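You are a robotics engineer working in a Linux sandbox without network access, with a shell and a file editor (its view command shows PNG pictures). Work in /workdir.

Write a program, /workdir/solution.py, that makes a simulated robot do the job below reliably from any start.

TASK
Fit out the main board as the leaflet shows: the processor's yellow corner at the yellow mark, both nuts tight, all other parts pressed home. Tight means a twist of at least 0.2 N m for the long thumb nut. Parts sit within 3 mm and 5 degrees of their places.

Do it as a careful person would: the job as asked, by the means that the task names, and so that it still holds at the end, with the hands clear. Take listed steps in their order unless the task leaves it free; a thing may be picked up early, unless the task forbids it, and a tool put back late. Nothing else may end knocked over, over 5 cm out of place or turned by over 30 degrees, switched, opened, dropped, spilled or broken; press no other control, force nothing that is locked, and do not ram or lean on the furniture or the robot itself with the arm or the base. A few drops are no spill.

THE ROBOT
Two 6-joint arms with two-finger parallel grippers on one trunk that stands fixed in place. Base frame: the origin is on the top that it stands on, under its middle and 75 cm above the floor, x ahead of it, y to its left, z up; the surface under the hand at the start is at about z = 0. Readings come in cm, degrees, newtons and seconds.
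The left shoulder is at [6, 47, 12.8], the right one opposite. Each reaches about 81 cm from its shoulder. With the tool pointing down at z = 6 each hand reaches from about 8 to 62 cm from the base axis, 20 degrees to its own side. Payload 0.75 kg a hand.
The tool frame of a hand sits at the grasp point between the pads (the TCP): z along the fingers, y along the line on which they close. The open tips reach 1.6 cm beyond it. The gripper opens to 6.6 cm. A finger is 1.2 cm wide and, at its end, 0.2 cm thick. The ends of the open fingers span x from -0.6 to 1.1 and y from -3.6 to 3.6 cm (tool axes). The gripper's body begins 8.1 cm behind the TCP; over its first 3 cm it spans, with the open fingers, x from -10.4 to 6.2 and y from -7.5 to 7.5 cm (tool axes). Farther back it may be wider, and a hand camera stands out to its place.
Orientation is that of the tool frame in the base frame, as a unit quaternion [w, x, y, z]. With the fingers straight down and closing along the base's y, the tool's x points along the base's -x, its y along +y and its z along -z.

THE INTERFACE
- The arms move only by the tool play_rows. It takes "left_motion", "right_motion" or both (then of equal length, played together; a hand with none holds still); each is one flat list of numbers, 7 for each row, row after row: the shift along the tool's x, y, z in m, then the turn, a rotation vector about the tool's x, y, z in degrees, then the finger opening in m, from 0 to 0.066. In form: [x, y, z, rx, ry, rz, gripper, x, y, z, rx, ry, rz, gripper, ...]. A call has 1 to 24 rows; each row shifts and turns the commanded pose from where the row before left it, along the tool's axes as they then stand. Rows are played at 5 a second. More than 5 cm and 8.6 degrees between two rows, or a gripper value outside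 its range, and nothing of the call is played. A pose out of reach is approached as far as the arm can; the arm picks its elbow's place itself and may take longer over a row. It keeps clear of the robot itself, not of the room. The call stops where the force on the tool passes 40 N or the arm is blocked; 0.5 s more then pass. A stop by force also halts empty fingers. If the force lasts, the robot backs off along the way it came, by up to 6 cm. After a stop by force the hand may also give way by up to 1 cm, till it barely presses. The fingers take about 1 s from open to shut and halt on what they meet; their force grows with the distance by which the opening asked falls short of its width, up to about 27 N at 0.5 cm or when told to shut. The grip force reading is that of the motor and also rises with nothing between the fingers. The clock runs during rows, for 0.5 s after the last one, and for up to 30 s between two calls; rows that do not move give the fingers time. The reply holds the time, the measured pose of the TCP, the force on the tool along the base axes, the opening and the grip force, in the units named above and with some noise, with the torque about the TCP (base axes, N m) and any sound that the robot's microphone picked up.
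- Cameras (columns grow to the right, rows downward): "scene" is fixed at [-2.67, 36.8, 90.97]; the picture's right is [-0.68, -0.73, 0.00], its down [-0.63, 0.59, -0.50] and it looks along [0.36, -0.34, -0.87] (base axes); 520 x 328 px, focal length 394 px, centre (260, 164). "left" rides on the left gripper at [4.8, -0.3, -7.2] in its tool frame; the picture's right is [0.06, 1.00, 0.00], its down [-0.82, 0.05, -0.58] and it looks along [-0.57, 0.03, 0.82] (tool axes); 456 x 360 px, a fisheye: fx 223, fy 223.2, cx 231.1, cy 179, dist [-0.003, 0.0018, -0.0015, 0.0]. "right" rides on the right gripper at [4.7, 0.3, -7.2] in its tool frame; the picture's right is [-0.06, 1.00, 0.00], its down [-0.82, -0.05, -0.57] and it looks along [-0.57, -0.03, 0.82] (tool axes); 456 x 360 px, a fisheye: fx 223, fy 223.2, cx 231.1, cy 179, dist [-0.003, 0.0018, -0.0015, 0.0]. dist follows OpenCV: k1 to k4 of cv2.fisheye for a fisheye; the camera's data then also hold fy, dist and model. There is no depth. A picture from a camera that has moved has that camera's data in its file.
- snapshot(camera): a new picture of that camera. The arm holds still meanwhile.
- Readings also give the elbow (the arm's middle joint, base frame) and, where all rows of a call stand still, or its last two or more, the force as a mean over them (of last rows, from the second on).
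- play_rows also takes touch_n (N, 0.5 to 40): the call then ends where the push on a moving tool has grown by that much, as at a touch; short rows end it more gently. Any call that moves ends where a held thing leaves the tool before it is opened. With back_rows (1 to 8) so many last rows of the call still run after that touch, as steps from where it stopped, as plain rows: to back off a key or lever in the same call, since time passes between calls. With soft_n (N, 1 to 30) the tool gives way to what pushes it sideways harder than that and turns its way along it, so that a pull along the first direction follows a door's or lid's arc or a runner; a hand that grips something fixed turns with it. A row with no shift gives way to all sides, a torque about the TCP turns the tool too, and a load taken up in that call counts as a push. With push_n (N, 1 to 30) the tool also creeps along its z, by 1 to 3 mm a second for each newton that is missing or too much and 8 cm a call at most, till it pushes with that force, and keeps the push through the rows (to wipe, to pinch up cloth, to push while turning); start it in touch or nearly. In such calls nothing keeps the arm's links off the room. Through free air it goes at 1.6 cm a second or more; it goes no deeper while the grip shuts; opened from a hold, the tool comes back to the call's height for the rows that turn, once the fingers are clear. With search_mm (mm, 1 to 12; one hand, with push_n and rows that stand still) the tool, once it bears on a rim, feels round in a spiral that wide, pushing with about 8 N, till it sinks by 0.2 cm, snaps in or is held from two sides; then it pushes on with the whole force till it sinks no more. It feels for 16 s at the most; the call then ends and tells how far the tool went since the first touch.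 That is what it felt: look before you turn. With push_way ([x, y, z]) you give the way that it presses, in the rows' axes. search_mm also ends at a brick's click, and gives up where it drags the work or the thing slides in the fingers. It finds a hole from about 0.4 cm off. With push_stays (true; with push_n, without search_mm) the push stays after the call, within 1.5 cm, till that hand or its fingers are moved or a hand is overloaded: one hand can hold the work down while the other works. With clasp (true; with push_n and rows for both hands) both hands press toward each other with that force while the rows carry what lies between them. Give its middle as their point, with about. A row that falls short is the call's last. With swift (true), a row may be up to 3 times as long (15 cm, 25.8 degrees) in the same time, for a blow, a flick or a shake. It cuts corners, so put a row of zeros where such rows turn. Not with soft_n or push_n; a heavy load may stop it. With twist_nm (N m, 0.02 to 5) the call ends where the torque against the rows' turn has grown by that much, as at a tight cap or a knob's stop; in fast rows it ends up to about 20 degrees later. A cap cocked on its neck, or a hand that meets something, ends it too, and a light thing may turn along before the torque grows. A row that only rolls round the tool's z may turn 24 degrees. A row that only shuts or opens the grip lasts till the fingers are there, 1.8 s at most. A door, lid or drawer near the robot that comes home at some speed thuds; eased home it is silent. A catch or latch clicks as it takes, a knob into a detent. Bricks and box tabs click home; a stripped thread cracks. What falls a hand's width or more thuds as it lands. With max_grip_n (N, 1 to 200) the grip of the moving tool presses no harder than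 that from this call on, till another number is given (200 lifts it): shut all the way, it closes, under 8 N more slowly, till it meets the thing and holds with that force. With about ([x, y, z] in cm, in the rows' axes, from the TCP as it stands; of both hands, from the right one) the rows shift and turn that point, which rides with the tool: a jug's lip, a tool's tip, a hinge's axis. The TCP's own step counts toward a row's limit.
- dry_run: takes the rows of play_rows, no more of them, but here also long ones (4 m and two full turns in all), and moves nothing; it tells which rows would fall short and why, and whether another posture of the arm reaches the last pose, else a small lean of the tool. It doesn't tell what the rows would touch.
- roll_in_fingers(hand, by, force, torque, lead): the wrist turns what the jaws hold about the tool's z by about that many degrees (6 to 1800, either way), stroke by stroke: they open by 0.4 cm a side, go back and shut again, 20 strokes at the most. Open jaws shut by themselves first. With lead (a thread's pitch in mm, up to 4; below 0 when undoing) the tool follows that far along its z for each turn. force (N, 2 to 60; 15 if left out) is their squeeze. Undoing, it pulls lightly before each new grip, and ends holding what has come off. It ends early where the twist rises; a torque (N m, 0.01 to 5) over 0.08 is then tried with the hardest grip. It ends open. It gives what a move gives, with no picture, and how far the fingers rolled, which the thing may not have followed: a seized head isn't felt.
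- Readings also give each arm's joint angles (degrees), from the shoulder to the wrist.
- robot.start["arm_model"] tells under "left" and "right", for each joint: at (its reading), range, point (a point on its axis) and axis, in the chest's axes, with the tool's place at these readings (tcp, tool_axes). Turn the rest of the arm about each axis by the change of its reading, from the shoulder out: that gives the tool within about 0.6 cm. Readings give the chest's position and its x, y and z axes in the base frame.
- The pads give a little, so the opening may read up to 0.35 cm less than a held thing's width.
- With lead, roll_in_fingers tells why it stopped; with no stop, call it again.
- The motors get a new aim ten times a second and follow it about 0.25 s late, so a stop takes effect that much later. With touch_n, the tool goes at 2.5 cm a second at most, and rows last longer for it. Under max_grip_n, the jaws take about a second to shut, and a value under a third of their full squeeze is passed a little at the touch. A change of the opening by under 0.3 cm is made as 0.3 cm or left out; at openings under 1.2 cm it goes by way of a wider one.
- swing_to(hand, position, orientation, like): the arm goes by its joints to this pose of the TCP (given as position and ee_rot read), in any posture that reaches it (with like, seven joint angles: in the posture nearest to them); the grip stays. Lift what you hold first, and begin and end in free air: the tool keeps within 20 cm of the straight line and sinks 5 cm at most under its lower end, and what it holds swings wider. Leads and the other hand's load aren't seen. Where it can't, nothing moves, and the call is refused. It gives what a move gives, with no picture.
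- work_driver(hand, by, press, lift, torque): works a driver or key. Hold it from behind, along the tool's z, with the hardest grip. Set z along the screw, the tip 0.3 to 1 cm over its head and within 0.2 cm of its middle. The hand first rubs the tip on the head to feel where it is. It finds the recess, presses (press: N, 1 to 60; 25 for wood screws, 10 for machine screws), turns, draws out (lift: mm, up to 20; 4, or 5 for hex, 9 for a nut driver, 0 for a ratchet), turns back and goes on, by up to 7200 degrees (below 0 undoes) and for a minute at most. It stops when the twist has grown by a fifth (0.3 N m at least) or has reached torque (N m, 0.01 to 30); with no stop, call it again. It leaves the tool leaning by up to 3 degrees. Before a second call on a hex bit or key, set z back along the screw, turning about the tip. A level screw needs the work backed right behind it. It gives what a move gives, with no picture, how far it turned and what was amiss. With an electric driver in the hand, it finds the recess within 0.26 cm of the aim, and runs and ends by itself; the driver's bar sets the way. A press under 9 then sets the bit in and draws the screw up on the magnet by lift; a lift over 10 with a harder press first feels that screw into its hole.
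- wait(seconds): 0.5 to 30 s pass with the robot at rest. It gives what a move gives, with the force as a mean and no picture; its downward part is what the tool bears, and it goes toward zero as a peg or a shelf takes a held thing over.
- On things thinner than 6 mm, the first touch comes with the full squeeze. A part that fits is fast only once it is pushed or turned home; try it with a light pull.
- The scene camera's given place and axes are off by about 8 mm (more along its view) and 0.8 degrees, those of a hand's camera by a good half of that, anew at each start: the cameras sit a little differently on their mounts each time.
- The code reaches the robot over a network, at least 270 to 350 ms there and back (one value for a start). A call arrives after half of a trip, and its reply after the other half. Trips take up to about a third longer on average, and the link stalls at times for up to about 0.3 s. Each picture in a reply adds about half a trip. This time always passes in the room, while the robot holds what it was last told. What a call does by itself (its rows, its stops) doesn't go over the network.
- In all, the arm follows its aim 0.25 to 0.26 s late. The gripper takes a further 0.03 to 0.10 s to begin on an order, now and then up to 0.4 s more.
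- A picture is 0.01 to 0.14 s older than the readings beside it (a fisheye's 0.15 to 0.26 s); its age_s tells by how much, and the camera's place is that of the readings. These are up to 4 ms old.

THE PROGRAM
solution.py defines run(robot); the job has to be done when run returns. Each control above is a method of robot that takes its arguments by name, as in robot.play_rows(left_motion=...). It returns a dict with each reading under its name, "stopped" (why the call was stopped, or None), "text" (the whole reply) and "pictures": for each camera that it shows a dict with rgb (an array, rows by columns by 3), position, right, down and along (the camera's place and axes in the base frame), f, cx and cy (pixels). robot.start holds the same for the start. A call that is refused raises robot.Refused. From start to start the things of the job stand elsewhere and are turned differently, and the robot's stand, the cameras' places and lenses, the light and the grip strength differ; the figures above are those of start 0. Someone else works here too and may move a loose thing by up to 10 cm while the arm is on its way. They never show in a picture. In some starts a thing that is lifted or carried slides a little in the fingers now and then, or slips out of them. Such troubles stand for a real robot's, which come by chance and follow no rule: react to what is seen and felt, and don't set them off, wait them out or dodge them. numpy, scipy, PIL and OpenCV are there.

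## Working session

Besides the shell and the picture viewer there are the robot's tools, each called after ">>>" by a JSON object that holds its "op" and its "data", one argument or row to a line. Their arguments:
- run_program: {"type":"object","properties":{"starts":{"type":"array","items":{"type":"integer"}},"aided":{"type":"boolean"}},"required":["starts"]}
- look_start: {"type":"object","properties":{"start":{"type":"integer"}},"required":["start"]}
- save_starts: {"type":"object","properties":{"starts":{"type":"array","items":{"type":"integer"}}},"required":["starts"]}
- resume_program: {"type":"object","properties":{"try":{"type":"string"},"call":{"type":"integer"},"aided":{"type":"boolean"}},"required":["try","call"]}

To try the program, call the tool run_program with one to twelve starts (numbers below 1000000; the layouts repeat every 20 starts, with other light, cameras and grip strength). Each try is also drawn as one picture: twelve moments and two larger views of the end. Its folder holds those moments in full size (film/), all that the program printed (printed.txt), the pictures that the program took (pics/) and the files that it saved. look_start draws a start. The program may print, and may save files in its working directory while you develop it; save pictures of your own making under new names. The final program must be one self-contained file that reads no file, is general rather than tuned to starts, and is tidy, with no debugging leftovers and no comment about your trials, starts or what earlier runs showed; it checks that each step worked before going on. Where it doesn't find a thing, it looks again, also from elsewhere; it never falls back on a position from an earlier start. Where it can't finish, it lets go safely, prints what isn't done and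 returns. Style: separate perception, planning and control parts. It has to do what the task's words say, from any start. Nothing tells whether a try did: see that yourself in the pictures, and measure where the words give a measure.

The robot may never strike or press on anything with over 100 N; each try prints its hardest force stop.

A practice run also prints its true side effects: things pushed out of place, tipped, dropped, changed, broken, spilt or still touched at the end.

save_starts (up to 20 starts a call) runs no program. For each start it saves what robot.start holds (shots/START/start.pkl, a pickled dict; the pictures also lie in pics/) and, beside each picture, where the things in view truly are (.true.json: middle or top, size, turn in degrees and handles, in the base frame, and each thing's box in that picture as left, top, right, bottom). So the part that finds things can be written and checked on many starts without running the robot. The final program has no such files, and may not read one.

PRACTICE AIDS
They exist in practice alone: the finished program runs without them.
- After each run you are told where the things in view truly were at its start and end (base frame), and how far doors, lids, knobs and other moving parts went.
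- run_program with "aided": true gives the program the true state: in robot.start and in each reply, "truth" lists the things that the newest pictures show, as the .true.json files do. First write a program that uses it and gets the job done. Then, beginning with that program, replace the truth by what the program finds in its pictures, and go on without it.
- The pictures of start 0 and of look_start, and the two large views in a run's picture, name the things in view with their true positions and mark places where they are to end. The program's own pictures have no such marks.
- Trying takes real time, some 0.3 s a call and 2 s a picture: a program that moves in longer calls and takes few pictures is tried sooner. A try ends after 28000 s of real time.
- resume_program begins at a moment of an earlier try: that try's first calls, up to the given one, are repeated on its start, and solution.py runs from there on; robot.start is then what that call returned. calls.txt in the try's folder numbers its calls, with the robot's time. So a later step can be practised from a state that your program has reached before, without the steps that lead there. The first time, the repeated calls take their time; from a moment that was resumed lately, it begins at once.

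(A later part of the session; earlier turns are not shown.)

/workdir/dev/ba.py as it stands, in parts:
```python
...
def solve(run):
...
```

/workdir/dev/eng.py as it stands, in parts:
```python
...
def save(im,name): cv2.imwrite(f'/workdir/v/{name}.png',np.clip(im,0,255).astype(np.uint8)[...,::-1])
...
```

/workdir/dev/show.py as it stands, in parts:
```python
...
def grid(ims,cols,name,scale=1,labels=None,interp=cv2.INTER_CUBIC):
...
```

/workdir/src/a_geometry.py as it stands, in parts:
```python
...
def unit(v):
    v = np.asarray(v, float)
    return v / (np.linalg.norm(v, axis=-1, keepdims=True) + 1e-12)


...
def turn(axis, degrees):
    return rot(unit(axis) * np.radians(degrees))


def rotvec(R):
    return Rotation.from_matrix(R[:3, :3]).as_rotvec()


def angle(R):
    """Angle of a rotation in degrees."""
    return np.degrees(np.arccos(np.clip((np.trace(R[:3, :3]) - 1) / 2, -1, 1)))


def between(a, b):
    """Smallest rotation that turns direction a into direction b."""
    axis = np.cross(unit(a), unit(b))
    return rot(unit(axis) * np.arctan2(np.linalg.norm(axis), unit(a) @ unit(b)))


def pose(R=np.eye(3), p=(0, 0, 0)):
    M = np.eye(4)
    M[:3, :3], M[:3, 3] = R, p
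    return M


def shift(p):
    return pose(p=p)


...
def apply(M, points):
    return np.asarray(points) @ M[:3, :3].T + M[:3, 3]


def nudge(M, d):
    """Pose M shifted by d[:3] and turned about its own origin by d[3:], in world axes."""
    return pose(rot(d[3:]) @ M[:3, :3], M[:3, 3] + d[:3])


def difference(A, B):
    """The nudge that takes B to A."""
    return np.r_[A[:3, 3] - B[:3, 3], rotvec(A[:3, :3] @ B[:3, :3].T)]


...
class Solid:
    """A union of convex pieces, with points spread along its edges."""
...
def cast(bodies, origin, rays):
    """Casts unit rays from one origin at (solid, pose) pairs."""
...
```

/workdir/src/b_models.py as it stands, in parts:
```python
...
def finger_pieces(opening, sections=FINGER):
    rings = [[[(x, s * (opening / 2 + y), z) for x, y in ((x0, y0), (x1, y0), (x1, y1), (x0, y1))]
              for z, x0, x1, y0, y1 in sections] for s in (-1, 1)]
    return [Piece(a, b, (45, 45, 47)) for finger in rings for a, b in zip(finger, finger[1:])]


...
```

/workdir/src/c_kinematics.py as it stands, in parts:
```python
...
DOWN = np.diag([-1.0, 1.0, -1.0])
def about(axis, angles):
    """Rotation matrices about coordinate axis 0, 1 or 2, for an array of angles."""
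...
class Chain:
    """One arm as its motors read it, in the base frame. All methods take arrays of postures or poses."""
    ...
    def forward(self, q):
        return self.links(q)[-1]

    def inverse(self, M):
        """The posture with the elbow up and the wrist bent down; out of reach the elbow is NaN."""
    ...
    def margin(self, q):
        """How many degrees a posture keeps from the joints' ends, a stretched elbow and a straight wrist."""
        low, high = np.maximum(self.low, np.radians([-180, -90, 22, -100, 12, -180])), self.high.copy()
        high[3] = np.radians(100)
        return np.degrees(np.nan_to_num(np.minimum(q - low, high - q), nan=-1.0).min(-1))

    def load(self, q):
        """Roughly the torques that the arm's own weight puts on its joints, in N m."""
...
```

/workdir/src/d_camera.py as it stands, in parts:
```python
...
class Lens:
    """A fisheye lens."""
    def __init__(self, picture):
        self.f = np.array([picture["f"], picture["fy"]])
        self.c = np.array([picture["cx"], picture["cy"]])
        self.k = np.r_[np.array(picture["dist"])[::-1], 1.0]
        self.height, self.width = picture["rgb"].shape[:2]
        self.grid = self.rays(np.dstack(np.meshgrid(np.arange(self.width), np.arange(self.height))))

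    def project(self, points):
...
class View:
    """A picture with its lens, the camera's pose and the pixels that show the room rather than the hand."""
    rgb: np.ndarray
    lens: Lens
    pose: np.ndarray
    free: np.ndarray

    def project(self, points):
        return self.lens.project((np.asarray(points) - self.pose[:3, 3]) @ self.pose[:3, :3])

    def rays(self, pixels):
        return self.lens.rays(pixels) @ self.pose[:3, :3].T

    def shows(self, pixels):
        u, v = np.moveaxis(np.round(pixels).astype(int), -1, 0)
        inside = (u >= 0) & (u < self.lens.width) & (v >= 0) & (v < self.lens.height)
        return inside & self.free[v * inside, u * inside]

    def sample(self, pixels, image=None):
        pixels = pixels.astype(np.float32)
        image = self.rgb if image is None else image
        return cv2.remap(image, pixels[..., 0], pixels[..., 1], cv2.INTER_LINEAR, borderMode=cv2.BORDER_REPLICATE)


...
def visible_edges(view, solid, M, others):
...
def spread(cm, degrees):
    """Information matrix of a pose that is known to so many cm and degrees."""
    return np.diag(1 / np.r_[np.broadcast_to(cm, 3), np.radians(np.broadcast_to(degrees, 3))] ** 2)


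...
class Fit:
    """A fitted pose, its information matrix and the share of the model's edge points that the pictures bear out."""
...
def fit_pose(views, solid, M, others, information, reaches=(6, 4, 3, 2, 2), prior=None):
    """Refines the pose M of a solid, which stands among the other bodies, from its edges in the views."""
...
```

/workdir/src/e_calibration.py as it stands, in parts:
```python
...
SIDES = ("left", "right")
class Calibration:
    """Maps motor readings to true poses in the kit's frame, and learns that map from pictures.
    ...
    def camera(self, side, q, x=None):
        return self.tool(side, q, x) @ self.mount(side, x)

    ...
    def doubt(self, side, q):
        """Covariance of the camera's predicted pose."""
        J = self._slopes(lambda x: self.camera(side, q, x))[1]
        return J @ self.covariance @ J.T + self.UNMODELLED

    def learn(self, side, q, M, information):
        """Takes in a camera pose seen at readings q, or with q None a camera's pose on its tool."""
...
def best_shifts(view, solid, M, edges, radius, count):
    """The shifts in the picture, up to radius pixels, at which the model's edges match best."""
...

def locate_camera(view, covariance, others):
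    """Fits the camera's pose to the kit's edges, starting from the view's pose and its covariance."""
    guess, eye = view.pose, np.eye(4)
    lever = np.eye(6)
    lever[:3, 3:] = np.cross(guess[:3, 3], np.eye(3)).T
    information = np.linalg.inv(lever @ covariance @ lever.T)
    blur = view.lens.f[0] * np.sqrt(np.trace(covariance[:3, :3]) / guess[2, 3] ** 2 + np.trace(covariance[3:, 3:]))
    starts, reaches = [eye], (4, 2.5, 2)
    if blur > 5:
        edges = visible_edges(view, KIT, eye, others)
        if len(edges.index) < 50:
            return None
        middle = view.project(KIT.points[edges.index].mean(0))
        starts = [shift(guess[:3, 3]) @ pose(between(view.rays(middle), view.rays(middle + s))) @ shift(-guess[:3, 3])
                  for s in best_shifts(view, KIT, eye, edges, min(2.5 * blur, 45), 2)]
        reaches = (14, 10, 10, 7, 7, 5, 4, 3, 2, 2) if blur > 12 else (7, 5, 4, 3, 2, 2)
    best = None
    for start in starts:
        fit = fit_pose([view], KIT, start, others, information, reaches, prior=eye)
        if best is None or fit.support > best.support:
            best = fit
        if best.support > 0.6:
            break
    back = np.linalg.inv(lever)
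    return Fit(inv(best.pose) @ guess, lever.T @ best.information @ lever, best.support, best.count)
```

```bash
cd /workdir; python3 - <<'E'
s=open('src/e_calibration.py').read()
i=s.index('def locate_camera')
s=s[:i]+'''def locate_camera(view, solid, covariance, others):
    """Fits the camera's pose to the edges of a solid at the origin, starting from the view's pose and its covariance."""
    guess, eye = view.pose, np.eye(4)
    lever = np.eye(6)
    lever[:3, 3:] = np.cross(guess[:3, 3], np.eye(3)).T
    information = np.linalg.inv(lever @ covariance @ lever.T)
    blur = view.lens.f[0] * np.sqrt(np.trace(covariance[:3, :3]) / guess[2, 3] ** 2 + np.trace(covariance[3:, 3:]))
    starts, reaches = [eye], (4, 2.5, 2)
    if blur > 5:
        edges = visible_edges(view, solid, eye, others)
        if len(edges.index) < 50:
            return Fit(guess, np.zeros((6, 6)), 0.0, 0)
        middle = view.project(solid.points[edges.index].mean(0))
        starts = [shift(guess[:3, 3]) @ pose(between(view.rays(middle), view.rays(middle + s))) @ shift(-guess[:3, 3])
                  for s in best_shifts(view, solid, eye, edges, min(2.5 * blur, 45), 2)]
        reaches = (14, 10, 10, 7, 7, 5, 4, 3, 2, 2) if blur > 12 else (7, 5, 4, 3, 2, 2)
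    best = None
    for start in starts:
        fit = fit_pose([view], solid, start, others, information, reaches, prior=eye)
        if best is None or fit.support > best.support:
            best = fit
        if best.support > 0.6:
            break
    back = np.linalg.inv(lever)
    return Fit(inv(best.pose) @ guess, lever.T @ best.information @ lever, best.support, best.count)


def read_pose(reply, side):
    w, x, y, z = reply[side + "_ee_rot"]
    return pose(Rotation.from_quat([x, y, z, w]).as_matrix(), reply[side + "_position"])


def read_camera(picture):
    axes = np.c_[picture["right"], picture["down"], picture["along"]]
    return pose(Rotation.from_matrix(axes).as_matrix(), picture["position"])


class Eyes:
    """Turns the hands' pictures into views with true poses and even colours, and keeps the calibration up to date."""

    def __init__(self, start, chains):
        pictures = start["pictures"]
        self.lenses = {side: Lens(pictures[side]) for side in SIDES}
        mounts = {side: inv(read_pose(start, side)) @ read_camera(pictures[side]) for side in SIDES}
        self.calibration = Calibration(chains, mounts)
        self.gains = {side: np.ones(3) for side in SIDES}
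        self.trims = {side: np.eye(4) for side in SIDES}

    def readings(self, side, picture):
        return self.calibration.chains[side].inverse(read_camera(picture) @ inv(self.calibration.mounts[side]))

    def see_fingers(self, side, picture, opening):
        """Learns from the sight of the empty fingers how the camera sits on the hand."""
        lens = self.lenses[side]
        view = View(picture["rgb"].astype(np.float32), lens, self.calibration.mount(side), lens.usable)
        fit = locate_camera(view, Solid(finger_pieces(opening, FINGER[:2]), 0.1), np.linalg.inv(spread(0.3, 0.5)), [])
        if fit.support > 0.45:
            self.calibration.learn(side, None, fit.pose, fit.information)

    def raw_view(self, side, picture, opening):
        lens, mount = self.lenses[side], self.calibration.mount(side)
        coarse = lens.grid[::2, ::2]
        hits = cast([(Solid(finger_pieces(opening), 100), np.eye(4))], mount[:3, 3], coarse.reshape(-1, 3) @ mount[:3, :3].T)
        fingers = cv2.resize((hits.body == 0).reshape(coarse.shape[:2]).astype(np.uint8), (lens.width, lens.height))
        free = lens.usable & (cv2.dilate(fingers, np.ones((7, 7))) == 0)
        return View(picture["rgb"].astype(np.float32), lens, self.calibration.camera(side, self.readings(side, picture)), free)

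    def find_stand(self, side, picture, opening):
        """Looks for the kit with nothing known of its place; tells whether it was found."""
        calibration, found = self.calibration, []
        calibration.stand = np.eye(4)
        for kit in find_kit(self.raw_view(side, picture, opening)):
            calibration.stand = inv(kit)
            view = self.raw_view(side, picture, opening)
            found.append((locate_camera(view, KIT, calibration.doubt(side, self.readings(side, picture)), GROUND), inv(kit)))
        fit, calibration.stand = max(found, key=lambda f: f[0].support)
        return fit.support > 0.5 and fit.count > 300

    def develop(self, side, picture, opening, bodies):
        """The view that a picture gives; bodies are the parts that may hide the kit."""
        calibration, q = self.calibration, self.readings(side, picture)
        view = self.raw_view(side, picture, opening)
        fit = locate_camera(view, KIT, calibration.doubt(side, q), bodies + GROUND)
        view.located = fit.support > 0.45 and fit.count > 150
        if view.located:
            calibration.learn(side, q, fit.pose, fit.information)
            model, W = calibration.camera(side, q), np.linalg.inv(calibration.doubt(side, q))
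            view.pose = nudge(model, np.linalg.solve(W + fit.information, fit.information @ difference(fit.pose, model)))
        self.trims[side] = view.pose @ inv(calibration.camera(side, q))
        self.balance(side, view, bodies)
        return view

    def balance(self, side, view, bodies):
        """Scales the picture's colours so that mat, table and board have their known ones."""
        rays, seen = view.lens.grid[::7, ::7][view.free[::7, ::7]], view.rgb[::7, ::7][view.free[::7, ::7]]
        rays = rays @ view.pose[:3, :3].T
        hits = cast([(KIT, np.eye(4))] + bodies + GROUND, view.pose[:3, 3], rays)
        places = view.pose[:3, 3] + rays * hits.depth[:, None]
        usable = (hits.normal[:, 2] > 0.9) & (np.abs(places[:, :2]) < [20, 37]).all(1) & (seen.max(1) < 253)
        for surfaces in ([MAT], [MAT, TABLE, LAMINATE]):
            chosen = usable & (hits.colour[:, None] == np.array(surfaces)).all(2).any(1)
            if chosen.sum() > 120:
                self.gains[side] = np.median(hits.colour[chosen] / (seen[chosen] + 0.5), axis=0)
                break
        view.rgb *= self.gains[side].astype(np.float32)

    def tool(self, side, q):
        return self.trims[side] @ self.calibration.tool(side, q)

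    def posture(self, side, M):
        return self.calibration.posture(side, inv(self.trims[side]) @ M)
'''
open('src/e_calibration.py','w').write(s)
s=open('src/d_camera.py').read()
s=s.replace('''        self.grid = self.rays(np.dstack(np.meshgrid(np.arange(self.width), np.arange(self.height))))
''','''        pixels = np.dstack(np.meshgrid(np.arange(self.width), np.arange(self.height)))
        self.grid = self.rays(pixels)
        self.usable = np.linalg.norm(pixels - self.c, axis=-1) < 0.49 * self.width
''').replace('''    free: np.ndarray

    def project''','''    free: np.ndarray
    located: bool = False

    def project''')
open('src/d_camera.py','w').write(s)
s=open('src/c_kinematics.py').read()
s=s.replace("[-180, -90, 22, -100, 12, -180]","[-180, -90, 26, -100, 12, -180]")
open('src/c_kinematics.py','w').write(s)
E
cat > src/f_scene.py <<'E'
# ======================================================================================
# Perception: what stands where
# ======================================================================================

CELL, CORNER, CELLS = 0.1, np.array([-36.0, -56.0]), (740, 1120)


def cell_of(points):
    index = ((points[..., :2] - CORNER) / CELL + 0.5).astype(np.int32)
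    return np.clip(index[..., 0], 0, CELLS[0] - 1), np.clip(index[..., 1], 0, CELLS[1] - 1)


def raise_heights(heights, solid, M):
    """Draws the top of a solid into a map of heights."""
    for piece in solid.pieces:
        corners, normals = apply(M, piece.corners), piece.normals @ M[:3, :3].T
        (i0, j0), (i1, j1) = cell_of(corners.min(0)), cell_of(corners.max(0))
        x, y = CORNER[0] + CELL * np.arange(i0, i1 + 1)[:, None], CORNER[1] + CELL * np.arange(j0, j1 + 1)
        top, bottom = np.full((len(x), len(y)), corners[:, 2].max()), np.full((len(x), len(y)), -1e3)
        for normal, offset in zip(normals, piece.offsets + normals @ M[:3, 3] + 0.01):
            z = (offset - normal[0] * x - normal[1] * y) / (normal[2] if abs(normal[2]) > 1e-5 else 1e-5)
            top, bottom = (top, np.maximum(bottom, z)) if normal[2] < -1e-5 else (np.minimum(top, z), bottom)
        window = heights[i0:i1 + 1, j0:j1 + 1]
        window[:] = np.where(top >= bottom, np.maximum(window, top), window)
    return heights


def likeness(rgb, colour, darkest=0.4, brightest=1.2):
    """How far pixels are from a colour in any light between darkest and brightest, as a squared error."""
    colour = np.asarray(colour, np.float32)
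    light = np.clip((rgb * colour).sum(-1) / (colour * colour).sum(-1), darkest, brightest)
    return ((rgb - light[..., None] * colour) ** 2).sum(-1) / (4 + 0.022 * rgb.sum(-1)) ** 2


@dataclass(eq=False)
class Part:
    """A part: where it is, if known, the views taken since it last moved, and the step that it has been seated for."""
    kind: Kind
    pose: np.ndarray = None
    views: list = field(default_factory=list)
    step: str = None

    def middle(self):
        return apply(self.pose, self.kind.middle())


class Scene:
    """The parts, and the heights of everything else that a hand could meet."""

    def __init__(self):
        self.parts = [Part(kind) for _, kind, _ in STEPS]
        self.floor = raise_heights(np.zeros(CELLS, np.float32), KIT, np.eye(4))
        self.open_ground = cv2.dilate((self.floor[::5, ::5] > 0).astype(np.uint8), np.ones((21, 21))) > 0
        self.blanket = 7.0
        self.clutter = self.clutter_heights()

    def bodies(self, without=None):
        return [(part.kind.solid, part.pose) for part in self.parts if part.pose is not None and part is not without]

    def clutter_heights(self):
        """Wherever a wide patch of ground is not known to be open, something steep is taken to stand."""
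        closed = cv2.morphologyEx((~self.open_ground).astype(np.uint8), cv2.MORPH_OPEN, np.ones((19, 19)))
        inward = cv2.distanceTransform(closed, cv2.DIST_L2, 5) * 5 * CELL
        return cv2.resize(np.minimum(1.8 * inward, 26), CELLS[::-1])

    def map_ground(self, views):
        """Marks as open the ground where the views show bare table."""
        x, y = (CORNER[k] + CELL * np.arange(2, CELLS[k], 5) for k in (0, 1))
        ground = np.dstack(np.meshgrid(x, y, [0.0], indexing="ij"))
        votes = np.zeros(ground.shape[:2])
        for view in views:
            pixels = view.project(ground)
            near = np.linalg.norm(ground - view.pose[:3, 3], axis=-1) < 2.6 * view.pose[2, 3]
            votes += view.shows(pixels) & near & (likeness(view.sample(pixels), TABLE) < 6)
        self.open_ground = (votes > 0) | (self.floor[2::5, 2::5] > 0)
        self.blanket, self.clutter = 0.0, self.clutter_heights()

    def heights(self, without=None):
        heights = self.floor.copy()
        for solid, M in self.bodies(without):
            raise_heights(heights, solid, M)
        return heights
E
cat > src/j_room.py <<'E'
# ======================================================================================
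# Planning: free space, routes and viewpoints
# ======================================================================================


def hand_points():
    """Points on the hand's skin: place with the fingers shut, the way each moves as they open, and its grade of margin."""
    rows = []
    for back in (0, 0.3, 0.6, 1.0, 1.5, 2.1, 2.8, 3.6, 4.6, 5.8, 7.0, 8.2, 9.2):
        x0, x1, y0, y1 = (np.interp(back, TIP[2] - FINGER[:, 0], FINGER[:, k]) for k in range(1, 5))
        grade = 1 + np.searchsorted([1.2, 3.0, 5.0], back)
        rows += [(x, s * y, TIP[2] - back, s, grade) for x in np.linspace(x0, x1, 5) for y in (y0, y1) for s in (-1, 1)]
    rows = np.array(rows + [(*point, 0, 5) for point in Solid(HAND_BODY, 2.4).points], np.float32)
    return rows[:, :3], rows[:, 3], rows[:, 4].astype(int)


HAND_POINTS, HAND_SIDES, HAND_GRADES = hand_points()


def skin(poses, openings):
    """The hand's points for an array of tool poses with their openings."""
    poses = poses.astype(np.float32)
    points = HAND_POINTS @ np.swapaxes(poses[:, :3, :3], 1, 2) + poses[:, None, :3, 3]
    half = np.broadcast_to(openings, len(poses)).astype(np.float32) / 2
    return points + (half[:, None] * HAND_SIDES)[..., None] * poses[:, None, :3, 1]


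class Room:
    """The heights of what is in the way, widened by several grades of margin."""

    MARGINS = np.array([0, 0.1, 0.2, 0.4, 0.7, 1.2, 1.8, 2.4])

    def __init__(self, scene, without=None):
        levels = [np.maximum(np.maximum(scene.heights(without), scene.clutter), scene.blanket)]
        for step in np.round(np.diff(self.MARGINS) / CELL).astype(int):
            levels.append(cv2.dilate(levels[-1], cv2.getStructuringElement(cv2.MORPH_ELLIPSE, (2 * step + 1,) * 2)))
        self.levels = np.array(levels)

    def gap(self, points, grades):
        """How high each point is above what lies within its margin."""
        return points[..., 2] - self.levels[(grades, *cell_of(points))]

    def hand_gap(self, poses, openings, wider=0):
        gaps = [(self.gap(skin(poses[k:k + 500], np.broadcast_to(openings, len(poses))[k:k + 500]), HAND_GRADES + wider)
                 - 0.6 * self.MARGINS[HAND_GRADES - 1]).min(1) for k in range(0, len(poses), 500)]
        return np.concatenate(gaps + [[]])

    def in_sight(self, eyes, target, beyond):
        """Whether lines from the eyes to a target stay free till they are within a given distance of it."""
        lines = target + unit(eyes - target)[:, None] * np.linspace(beyond, beyond + 10, 40)[:, None]
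        return self.gap(lines, 1).min(1) > 0


def between_postures(path, step=0.03):
    return np.vstack([np.linspace(a, b, 2 + int(np.abs((b - a) * [1, 1, 1, 0.5, 0.5, 0.25]).max() / step))[1:]
                      for a, b in zip(path, path[1:])])


def route(eyes, room, side, start, goal, opening, load=None):
    """Postures that lead from start to goal, with the arm raised at the shoulder as far as is needed.

    load: the points, in the tool's frame, of what the hand holds."""
    def gaps(postures):
        poses = eyes.tool(side, postures)
        gap = room.hand_gap(poses, opening, 2)
        if load is not None:
            gap = np.minimum(gap, room.gap(load @ np.swapaxes(poses[:, :3, :3], 1, 2) + poses[:, None, :3, 3], 4).min(1))
        return gap

    def lifts(q):
        raised = q - np.radians([0, 2, 4, 7, 11, 16, 23, 32])[:, None] * np.eye(6)[1]
        return list(raised[gaps(raised) > 1.0]) or [raised[-1]]

    best, best_gap = None, -np.inf
    ups, downs = lifts(start), lifts(goal)
    for k in range(max(len(ups), len(downs))):
        up, down = ups[min(k, len(ups) - 1)], downs[min(k, len(downs) - 1)]
        gap = gaps(between_postures([up, down])).min()
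        if gap > best_gap:
            best, best_gap = [up, down, goal], gap
        if gap > 1.0:
            break
    return best


def viewpoint(eyes, room, side, start, target, distance, taken, rng, steep=0.6, size=2.0):
    """A posture from which the hand's camera sees the target, near to start and from a way not yet taken, or None."""
    count, mount = 1500, eyes.calibration.mount(side)
    poses = np.tile(np.eye(4), (count, 1, 1))
    lean = Rotation.from_rotvec(np.c_[rng.normal(0, 0.45, (count, 2)), np.zeros(count)]).as_matrix()
    poses[:, :3, :3] = lean @ about(2, rng.uniform(-np.pi, np.pi, count)) @ DOWN
    sight = unit(np.c_[rng.uniform(-0.2, 0.2, count), rng.uniform(-0.4, -0.1, count), np.ones(count)]) @ mount[:3, :3].T
    ranges = distance * rng.uniform(0.95, 1.35, count)
    poses[:, :3, 3] = target - np.einsum("nij,nj->ni", poses[:, :3, :3], mount[:3, 3] + sight * ranges[:, None])
    postures, cameras = eyes.posture(side, poses), (poses @ mount)[:, :3, 3]
    ways = unit(cameras - target)
    usable = np.flatnonzero((eyes.calibration.chains[side].margin(postures) > 4) & (ways[:, 2] > 0.35))
    usable = usable[(room.hand_gap(poses[usable], WIDEST, 2) > 1.2) & room.in_sight(cameras[usable], target, size)]
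    if not len(usable):
        return None
    novelty = np.min([np.linalg.norm(ways - way, axis=1) for way in taken] + [np.full(count, 0.9)], axis=0)
    score = novelty + steep * ways[:, 2] - ranges / distance - 0.08 * np.abs(postures - start).max(1)
    return postures[usable[score[usable].argmax()]]
E
cat > src/p_arm.py <<'E'
# ======================================================================================
# Control: one arm
# ======================================================================================


class Arm:
    """Drives one arm through postures, allowing for the slack that friction leaves between aim and joint."""

    LEVER = np.array([50, 50, 35, 20, 20, 5])

    def __init__(self, robot, side, chain):
        self.robot, self.side, self.chain = robot, side, chain
        self.read(robot.start)
        self.aim, self.bias = self.q.copy(), np.zeros(6)
        self.opening = WIDEST

    def read(self, reply):
        self.reply = reply
        self.q = self.chain.inverse(read_pose(reply, self.side))
        self.width = reply[self.side + "_width"]
        self.force = np.array(reply[self.side + "_force"])

    def slack(self, q):
        return np.radians([0.1, 0.115 * self.chain.load(q)[1], 0.36, 0.1, 0.16, 0.13])

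    def rows(self, aims, still):
        rows, last = [], self.chain.forward(self.aim)
        for M in self.chain.forward(np.reshape(aims, (-1, 6))):
            step, last = inv(last) @ M, M
            rows.append([*step[:3, 3] / 100, *np.degrees(rotvec(step)), self.opening / 100])
        return rows + [[0, 0, 0, 0, 0, 0, self.opening / 100]] * still

    def play(self, aims, still=1, **options):
        """Plays one row for each aim; tells whether all of them ran."""
        rows = self.rows(aims, still)
        for first in range(0, len(rows), 24):
            motion = [float(value) for row in rows[first:first + 24] for value in row]
            self.read(self.robot.play_rows(**{self.side + "_motion": motion}, **options))
            if self.reply["stopped"]:
                self.aim, self.bias = self.q.copy(), np.zeros(6)
                return False
        self.aim = np.array(aims[-1]) if len(aims) else self.aim
        return True

    def follow(self, path, pace=3.5, still=1, **options):
        """Moves through the postures of a path, at no more than pace cm a row."""
        start, slack = self.q.copy(), self.slack(path[-1])
        joint, aim, way, aims = start, self.aim, np.zeros(6), []
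        for q in between_postures([start] + list(path), 0.004):
            moved = np.abs(q - joint) * self.LEVER > 0.03
            way, joint = np.where(moved, np.sign(q - joint), way), np.where(moved, q, joint)
            aim = np.where(way * (q - joint) >= 0, q, joint) + way * slack + self.bias
            aims.append(np.where(way != 0, aim, self.aim))
        last, chosen = self.chain.forward(self.aim), []
        for k, M in enumerate(self.chain.forward(np.array(aims))[:-1]):
            if np.linalg.norm(M[:3, 3] - last[:3, 3]) > pace or angle(inv(last) @ M) > min(6.5, 3 * pace + 1):
                chosen, last = chosen + [k], M
        if not self.play(np.array(aims)[chosen + [-1]], still, **options):
            return False
        travel = np.degrees(np.abs(self.q - start))
        trust = np.where(way != 0, np.clip(0.4 + travel / 20, 0, 0.8), 0)
        self.bias += trust * np.clip(self.aim - self.q - way * slack - self.bias, -0.02, 0.02)
        return True
E
cat > src/q_worker.py <<'E'
# ======================================================================================
# Control: looking and moving
# ======================================================================================

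SURVEY = {"left": [(0, 4), (0, 2), (13, 4), (13, 18), (12, 31), (-2, 32), (-2, 19), (-18, 31), (-19, 17), (-19, 3)],
          "right": [(0, -5), (0, -4), (13, -12), (12, -29), (1, -32), (0, -19), (-13, -25), (-19, -7)]}


class Trouble(Exception):
    """A step did not work out."""


class Body:
    """Both arms with their cameras. One arm works at a time, while the other waits at its own side."""

    def __init__(self, robot):
        start = robot.start
        chains = {side: Chain(start["arm_model"][side], np.array(start["chest position"])) for side in SIDES}
        self.robot, self.eyes, self.scene = robot, Eyes(start, chains), Scene()
        self.arms = {side: Arm(robot, side, chains[side]) for side in SIDES}
        self.rests = {side: chains[side].inverse(pose(turn(Z, -s * 30) @ DOWN, (30, s * 33, 24))) for side, s in zip(SIDES, (1, -1))}
        self.rng = np.random.default_rng(0)
        self.views = []

    def tool(self, side):
        return self.eyes.tool(side, self.arms[side].q)

    def picture(self, side):
        return self.robot.snapshot(camera=side)["pictures"][side]

    def look(self, side):
        view = self.eyes.develop(side, self.picture(side), self.arms[side].width, self.scene.bodies())
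        self.views.append(view)
        return view

    def travel(self, side, goal, room):
        arm = self.arms[side]
        if not arm.follow(route(self.eyes, room, side, arm.q, goal, arm.opening)):
            raise Trouble("the arm was stopped on its way")

    def find_kit(self):
        for side in SIDES:
            self.eyes.see_fingers(side, self.robot.start["pictures"][side], self.arms[side].width)
        self.arms["right"].follow([self.rests["right"]])
        arm = self.arms["left"]
        for x, y in ((34, 8), (30, 18), (30, -2), (38, 0), (26, 8)):
            arm.follow([arm.chain.inverse(pose(turn(Y, 15) @ DOWN, (x, y, 19)))])
            picture = self.picture("left")
            if self.eyes.find_stand("left", picture, arm.width):
                self.views.append(self.eyes.develop("left", picture, arm.width, []))
                return
        raise Trouble("the board is not to be seen")

    def survey(self):
        room = Room(self.scene)
        for side in SIDES:
            ways = []
            for x, y in SURVEY[side]:
                target = np.array([x, y, 2.0])
                goal = viewpoint(self.eyes, room, side, self.arms[side].q, target, 21, ways[-2:], self.rng, 1.6, 9)
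                if goal is not None:
                    self.travel(side, goal, room)
                    ways.append(unit(self.look(side).pose[:3, 3] - target))
            self.travel(side, self.rests[side], room)
        self.scene.map_ground(self.views)
E
cat > solution.py <<'E'
import sys; sys.path.insert(0,'/workdir/dev')
import eng
from eng import *
def run(robot):
    t=time.process_time(); B=Body(robot)
    try:
        B.find_kit(); B.survey()
    finally:
        eng.dump_views(B,'survey.pkl'); print('cpu',round(time.process_time()-t,1),'located',''.join('x' if v.located else '.' for v in B.views))
E
cat >> dev/eng.py <<'E'
def dump_views(B,name):
    L=B.eyes.lenses
    pickle.dump(dict(lens={s:dict(f=L[s].f[0],fy=L[s].f[1],cx=L[s].c[0],cy=L[s].c[1],dist=L[s].k[:-1][::-1]) for s in SIDES},
      views=[('left' if v.lens is L['left'] else 'right',v.rgb.astype(np.float16),v.pose,np.packbits(v.free),v.located) for v in B.views],cal=(B.eyes.calibration.x,B.eyes.calibration.stand,B.eyes.calibration.mounts,B.eyes.calibration.records)),open(name,'wb'))
def load_views(name):
    D=pickle.load(open(name,'rb')); L={s:Lens({**D['lens'][s],'rgb':D['views'][0][1]}) for s in SIDES}; V=[]
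    for s,rgb,M,fr,loc in D['views']:
        v=View(rgb.astype(np.float32),L[s],M,np.unpackbits(fr).reshape(rgb.shape[:2])>0,loc); v.side=s; V.append(v)
    return V,D
E
df -h /workdir | tail -1
```

```text
/dev/vda        252G  2.1G   80G   3% /
```

>>> {"op": "run_program", "data": {
  "starts": [0,12]
}}

```text
start 0: the program ran to its end; ended at 81 s after 41 calls; force stops 0; side effects: none; picture: runs/008_start0/film.png
truly, at the start (base frame, cm): processor middle [33.6, -16.5, 1.9], turned -90.0 degrees; heat sink middle [47.8, -22.0, 2.3], turned -90.0 degrees; processor fan middle [44.4, -33.2, 1.6], turned 83.0 degrees; long thumb nut middle [42.2, -12.9, 1.8], turned 117.0 degrees; blue memory module middle [28.0, -22.0, 2.6], turned -90.0 degrees; long thumb nut middle [40.0, -19.7, 2.7], turned -90.0 degrees; blue memory module middle [23.4, -22.0, 2.6], turned -90.0 degrees; green network card middle [49.5, 32.8, 2.4], turned -168.0 degrees; red sound card middle [40.7, 27.3, 1.5], turned 84.0 degrees; chipset cooler middle [54.4, 10.9, 1.1], turned 148.0 degrees; black beeper middle [34.7, 19.7, 1.5], turned 50.0 degrees; orange firmware module middle [34.6, 32.6, 1.5], turned -106.0 degrees; purple security module middle [47.8, 26.5, 1.5], turned -114.0 degrees; teal flash module middle [53.7, 20.1, 0.8], turned 39.0 degrees; yellow loopback plug middle [15.2, 14.1, 0.6], turned -133.0 degrees; yellow loopback plug middle [22.1, 5.0, 1.4], turned 77.0 degrees
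truly, at the end (base frame, cm): processor middle [33.6, -16.5, 1.9], turned -90.0 degrees; heat sink middle [47.8, -22.0, 2.3], turned -90.0 degrees; processor fan middle [44.4, -33.2, 1.6], turned 83.0 degrees; long thumb nut middle [42.2, -12.9, 1.8], turned 117.0 degrees; blue memory module middle [28.0, -22.0, 2.6], turned -90.0 degrees; long thumb nut middle [40.0, -19.7, 2.7], turned -90.0 degrees; blue memory module middle [23.4, -22.0, 2.6], turned -90.0 degrees; red sound card middle [40.7, 27.3, 1.5], turned 84.0 degrees; chipset cooler middle [54.4, 10.9, 1.1], turned 148.0 degrees; black beeper middle [34.7, 19.7, 1.5], turned 50.0 degrees; orange firmware module middle [34.6, 32.6, 1.5], turned -106.0 degrees; teal flash module middle [53.7, 20.1, 0.8], turned 39.0 degrees; yellow loopback plug middle [15.2, 14.1, 0.6], turned -133.0 degrees; yellow loopback plug middle [22.1, 5.0, 1.4], turned 77.0 degrees; white loopback plug middle [18.3, 30.5, 0.6], turned 29.0 degrees; white antistatic t-shirt middle [34.8, -47.1, 4.3], its own corners (two of the hem, then the upper outer ends) [[22.3, -47.7, 0.9], [36.8, -45.4, 0.2], [25.1, -57.6, 0.3], [26.6, -40.8, 0.1]], the middle of its top edge [47.5, -49.9, 1.3], 13% lying open
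cpu 3.8 located x.x.xxxxxxxxxxxxxxx

start 12: the program ran to its end; ended at 82 s after 41 calls; force stops 0; side effects: none; picture: runs/008_start12/film.png
truly, at the start (base frame, cm): processor middle [33.6, -26.5, 1.9], turned -90.0 degrees; heat sink middle [51.4, -37.9, 2.3], turned -125.0 degrees; processor fan middle [38.8, -40.6, 1.6], turned 5.0 degrees; long thumb nut middle [42.0, -24.9, 1.8], turned -93.0 degrees; blue memory module middle [28.0, -32.0, 2.6], turned -90.0 degrees; long thumb nut middle [40.0, -29.7, 2.7], turned -90.0 degrees; blue memory module middle [23.4, -32.0, 2.6], turned -90.0 degrees; green network card middle [39.3, 30.2, 0.8], turned -151.0 degrees; red sound card middle [50.7, 18.6, 1.5], turned -49.0 degrees; chipset cooler middle [53.3, 11.4, 1.1], turned -50.0 degrees; black beeper middle [34.4, 10.4, 1.5], turned -65.0 degrees; orange firmware module middle [39.6, 23.1, 1.5], turned -160.0 degrees; purple security module middle [51.9, 25.1, 1.5], turned 16.0 degrees; teal flash module middle [39.9, 9.0, 1.5], turned -103.0 degrees; yellow loopback plug middle [12.9, 27.0, 0.6], turned -35.0 degrees; yellow loopback plug middle [18.0, 19.8, 0.6], turned -24.0 degrees
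truly, at the end (base frame, cm): processor middle [33.6, -26.5, 1.9], turned -90.0 degrees; heat sink middle [51.4, -37.9, 2.3], turned -125.0 degrees; processor fan middle [38.8, -40.6, 1.6], turned 5.0 degrees; long thumb nut middle [42.0, -24.9, 1.8], turned -93.0 degrees; blue memory module middle [28.0, -32.0, 2.6], turned -90.0 degrees; long thumb nut middle [40.0, -29.7, 2.7], turned -90.0 degrees; blue memory module middle [23.4, -32.0, 2.6], turned -90.0 degrees; green network card middle [39.3, 30.2, 0.8], turned -151.0 degrees; red sound card middle [50.7, 18.6, 1.5], turned -49.0 degrees; chipset cooler middle [53.3, 11.4, 1.1], turned -50.0 degrees; orange firmware module middle [39.6, 23.1, 1.5], turned -160.0 degrees; purple security module middle [51.9, 25.1, 1.5], turned 16.0 degrees; teal flash module middle [39.9, 9.0, 1.5], turned -103.0 degrees; yellow loopback plug middle [12.9, 27.0, 0.6], turned -35.0 degrees; yellow loopback plug middle [18.0, 19.8, 0.6], turned -24.0 degrees; white loopback plug middle [23.7, 21.7, 1.4], turned -67.0 degrees
cpu 3.8 located xxxxxxxxxxxxxxxxx.x
```

```bash
cd /workdir; cat > dev/t9.py <<'E'
import sys; sys.path.insert(0,'/workdir/dev')
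from eng import *
V,D=load_views('/workdir/runs/008_start12/survey.pkl')
grid([v.rgb*(0.5+0.5*v.free[...,None]) for v in V[:19]],5,'a',0.75,interp=cv2.INTER_AREA)
S=Scene(); S.map_ground(V)
save(np.dstack([S.clutter*9,S.floor*50,cv2.resize(S.open_ground.astype(np.uint8)*150,CELLS[::-1])])[::-2,::-2],'b')
E
python3 dev/t9.py
```

```text
(no output)
```

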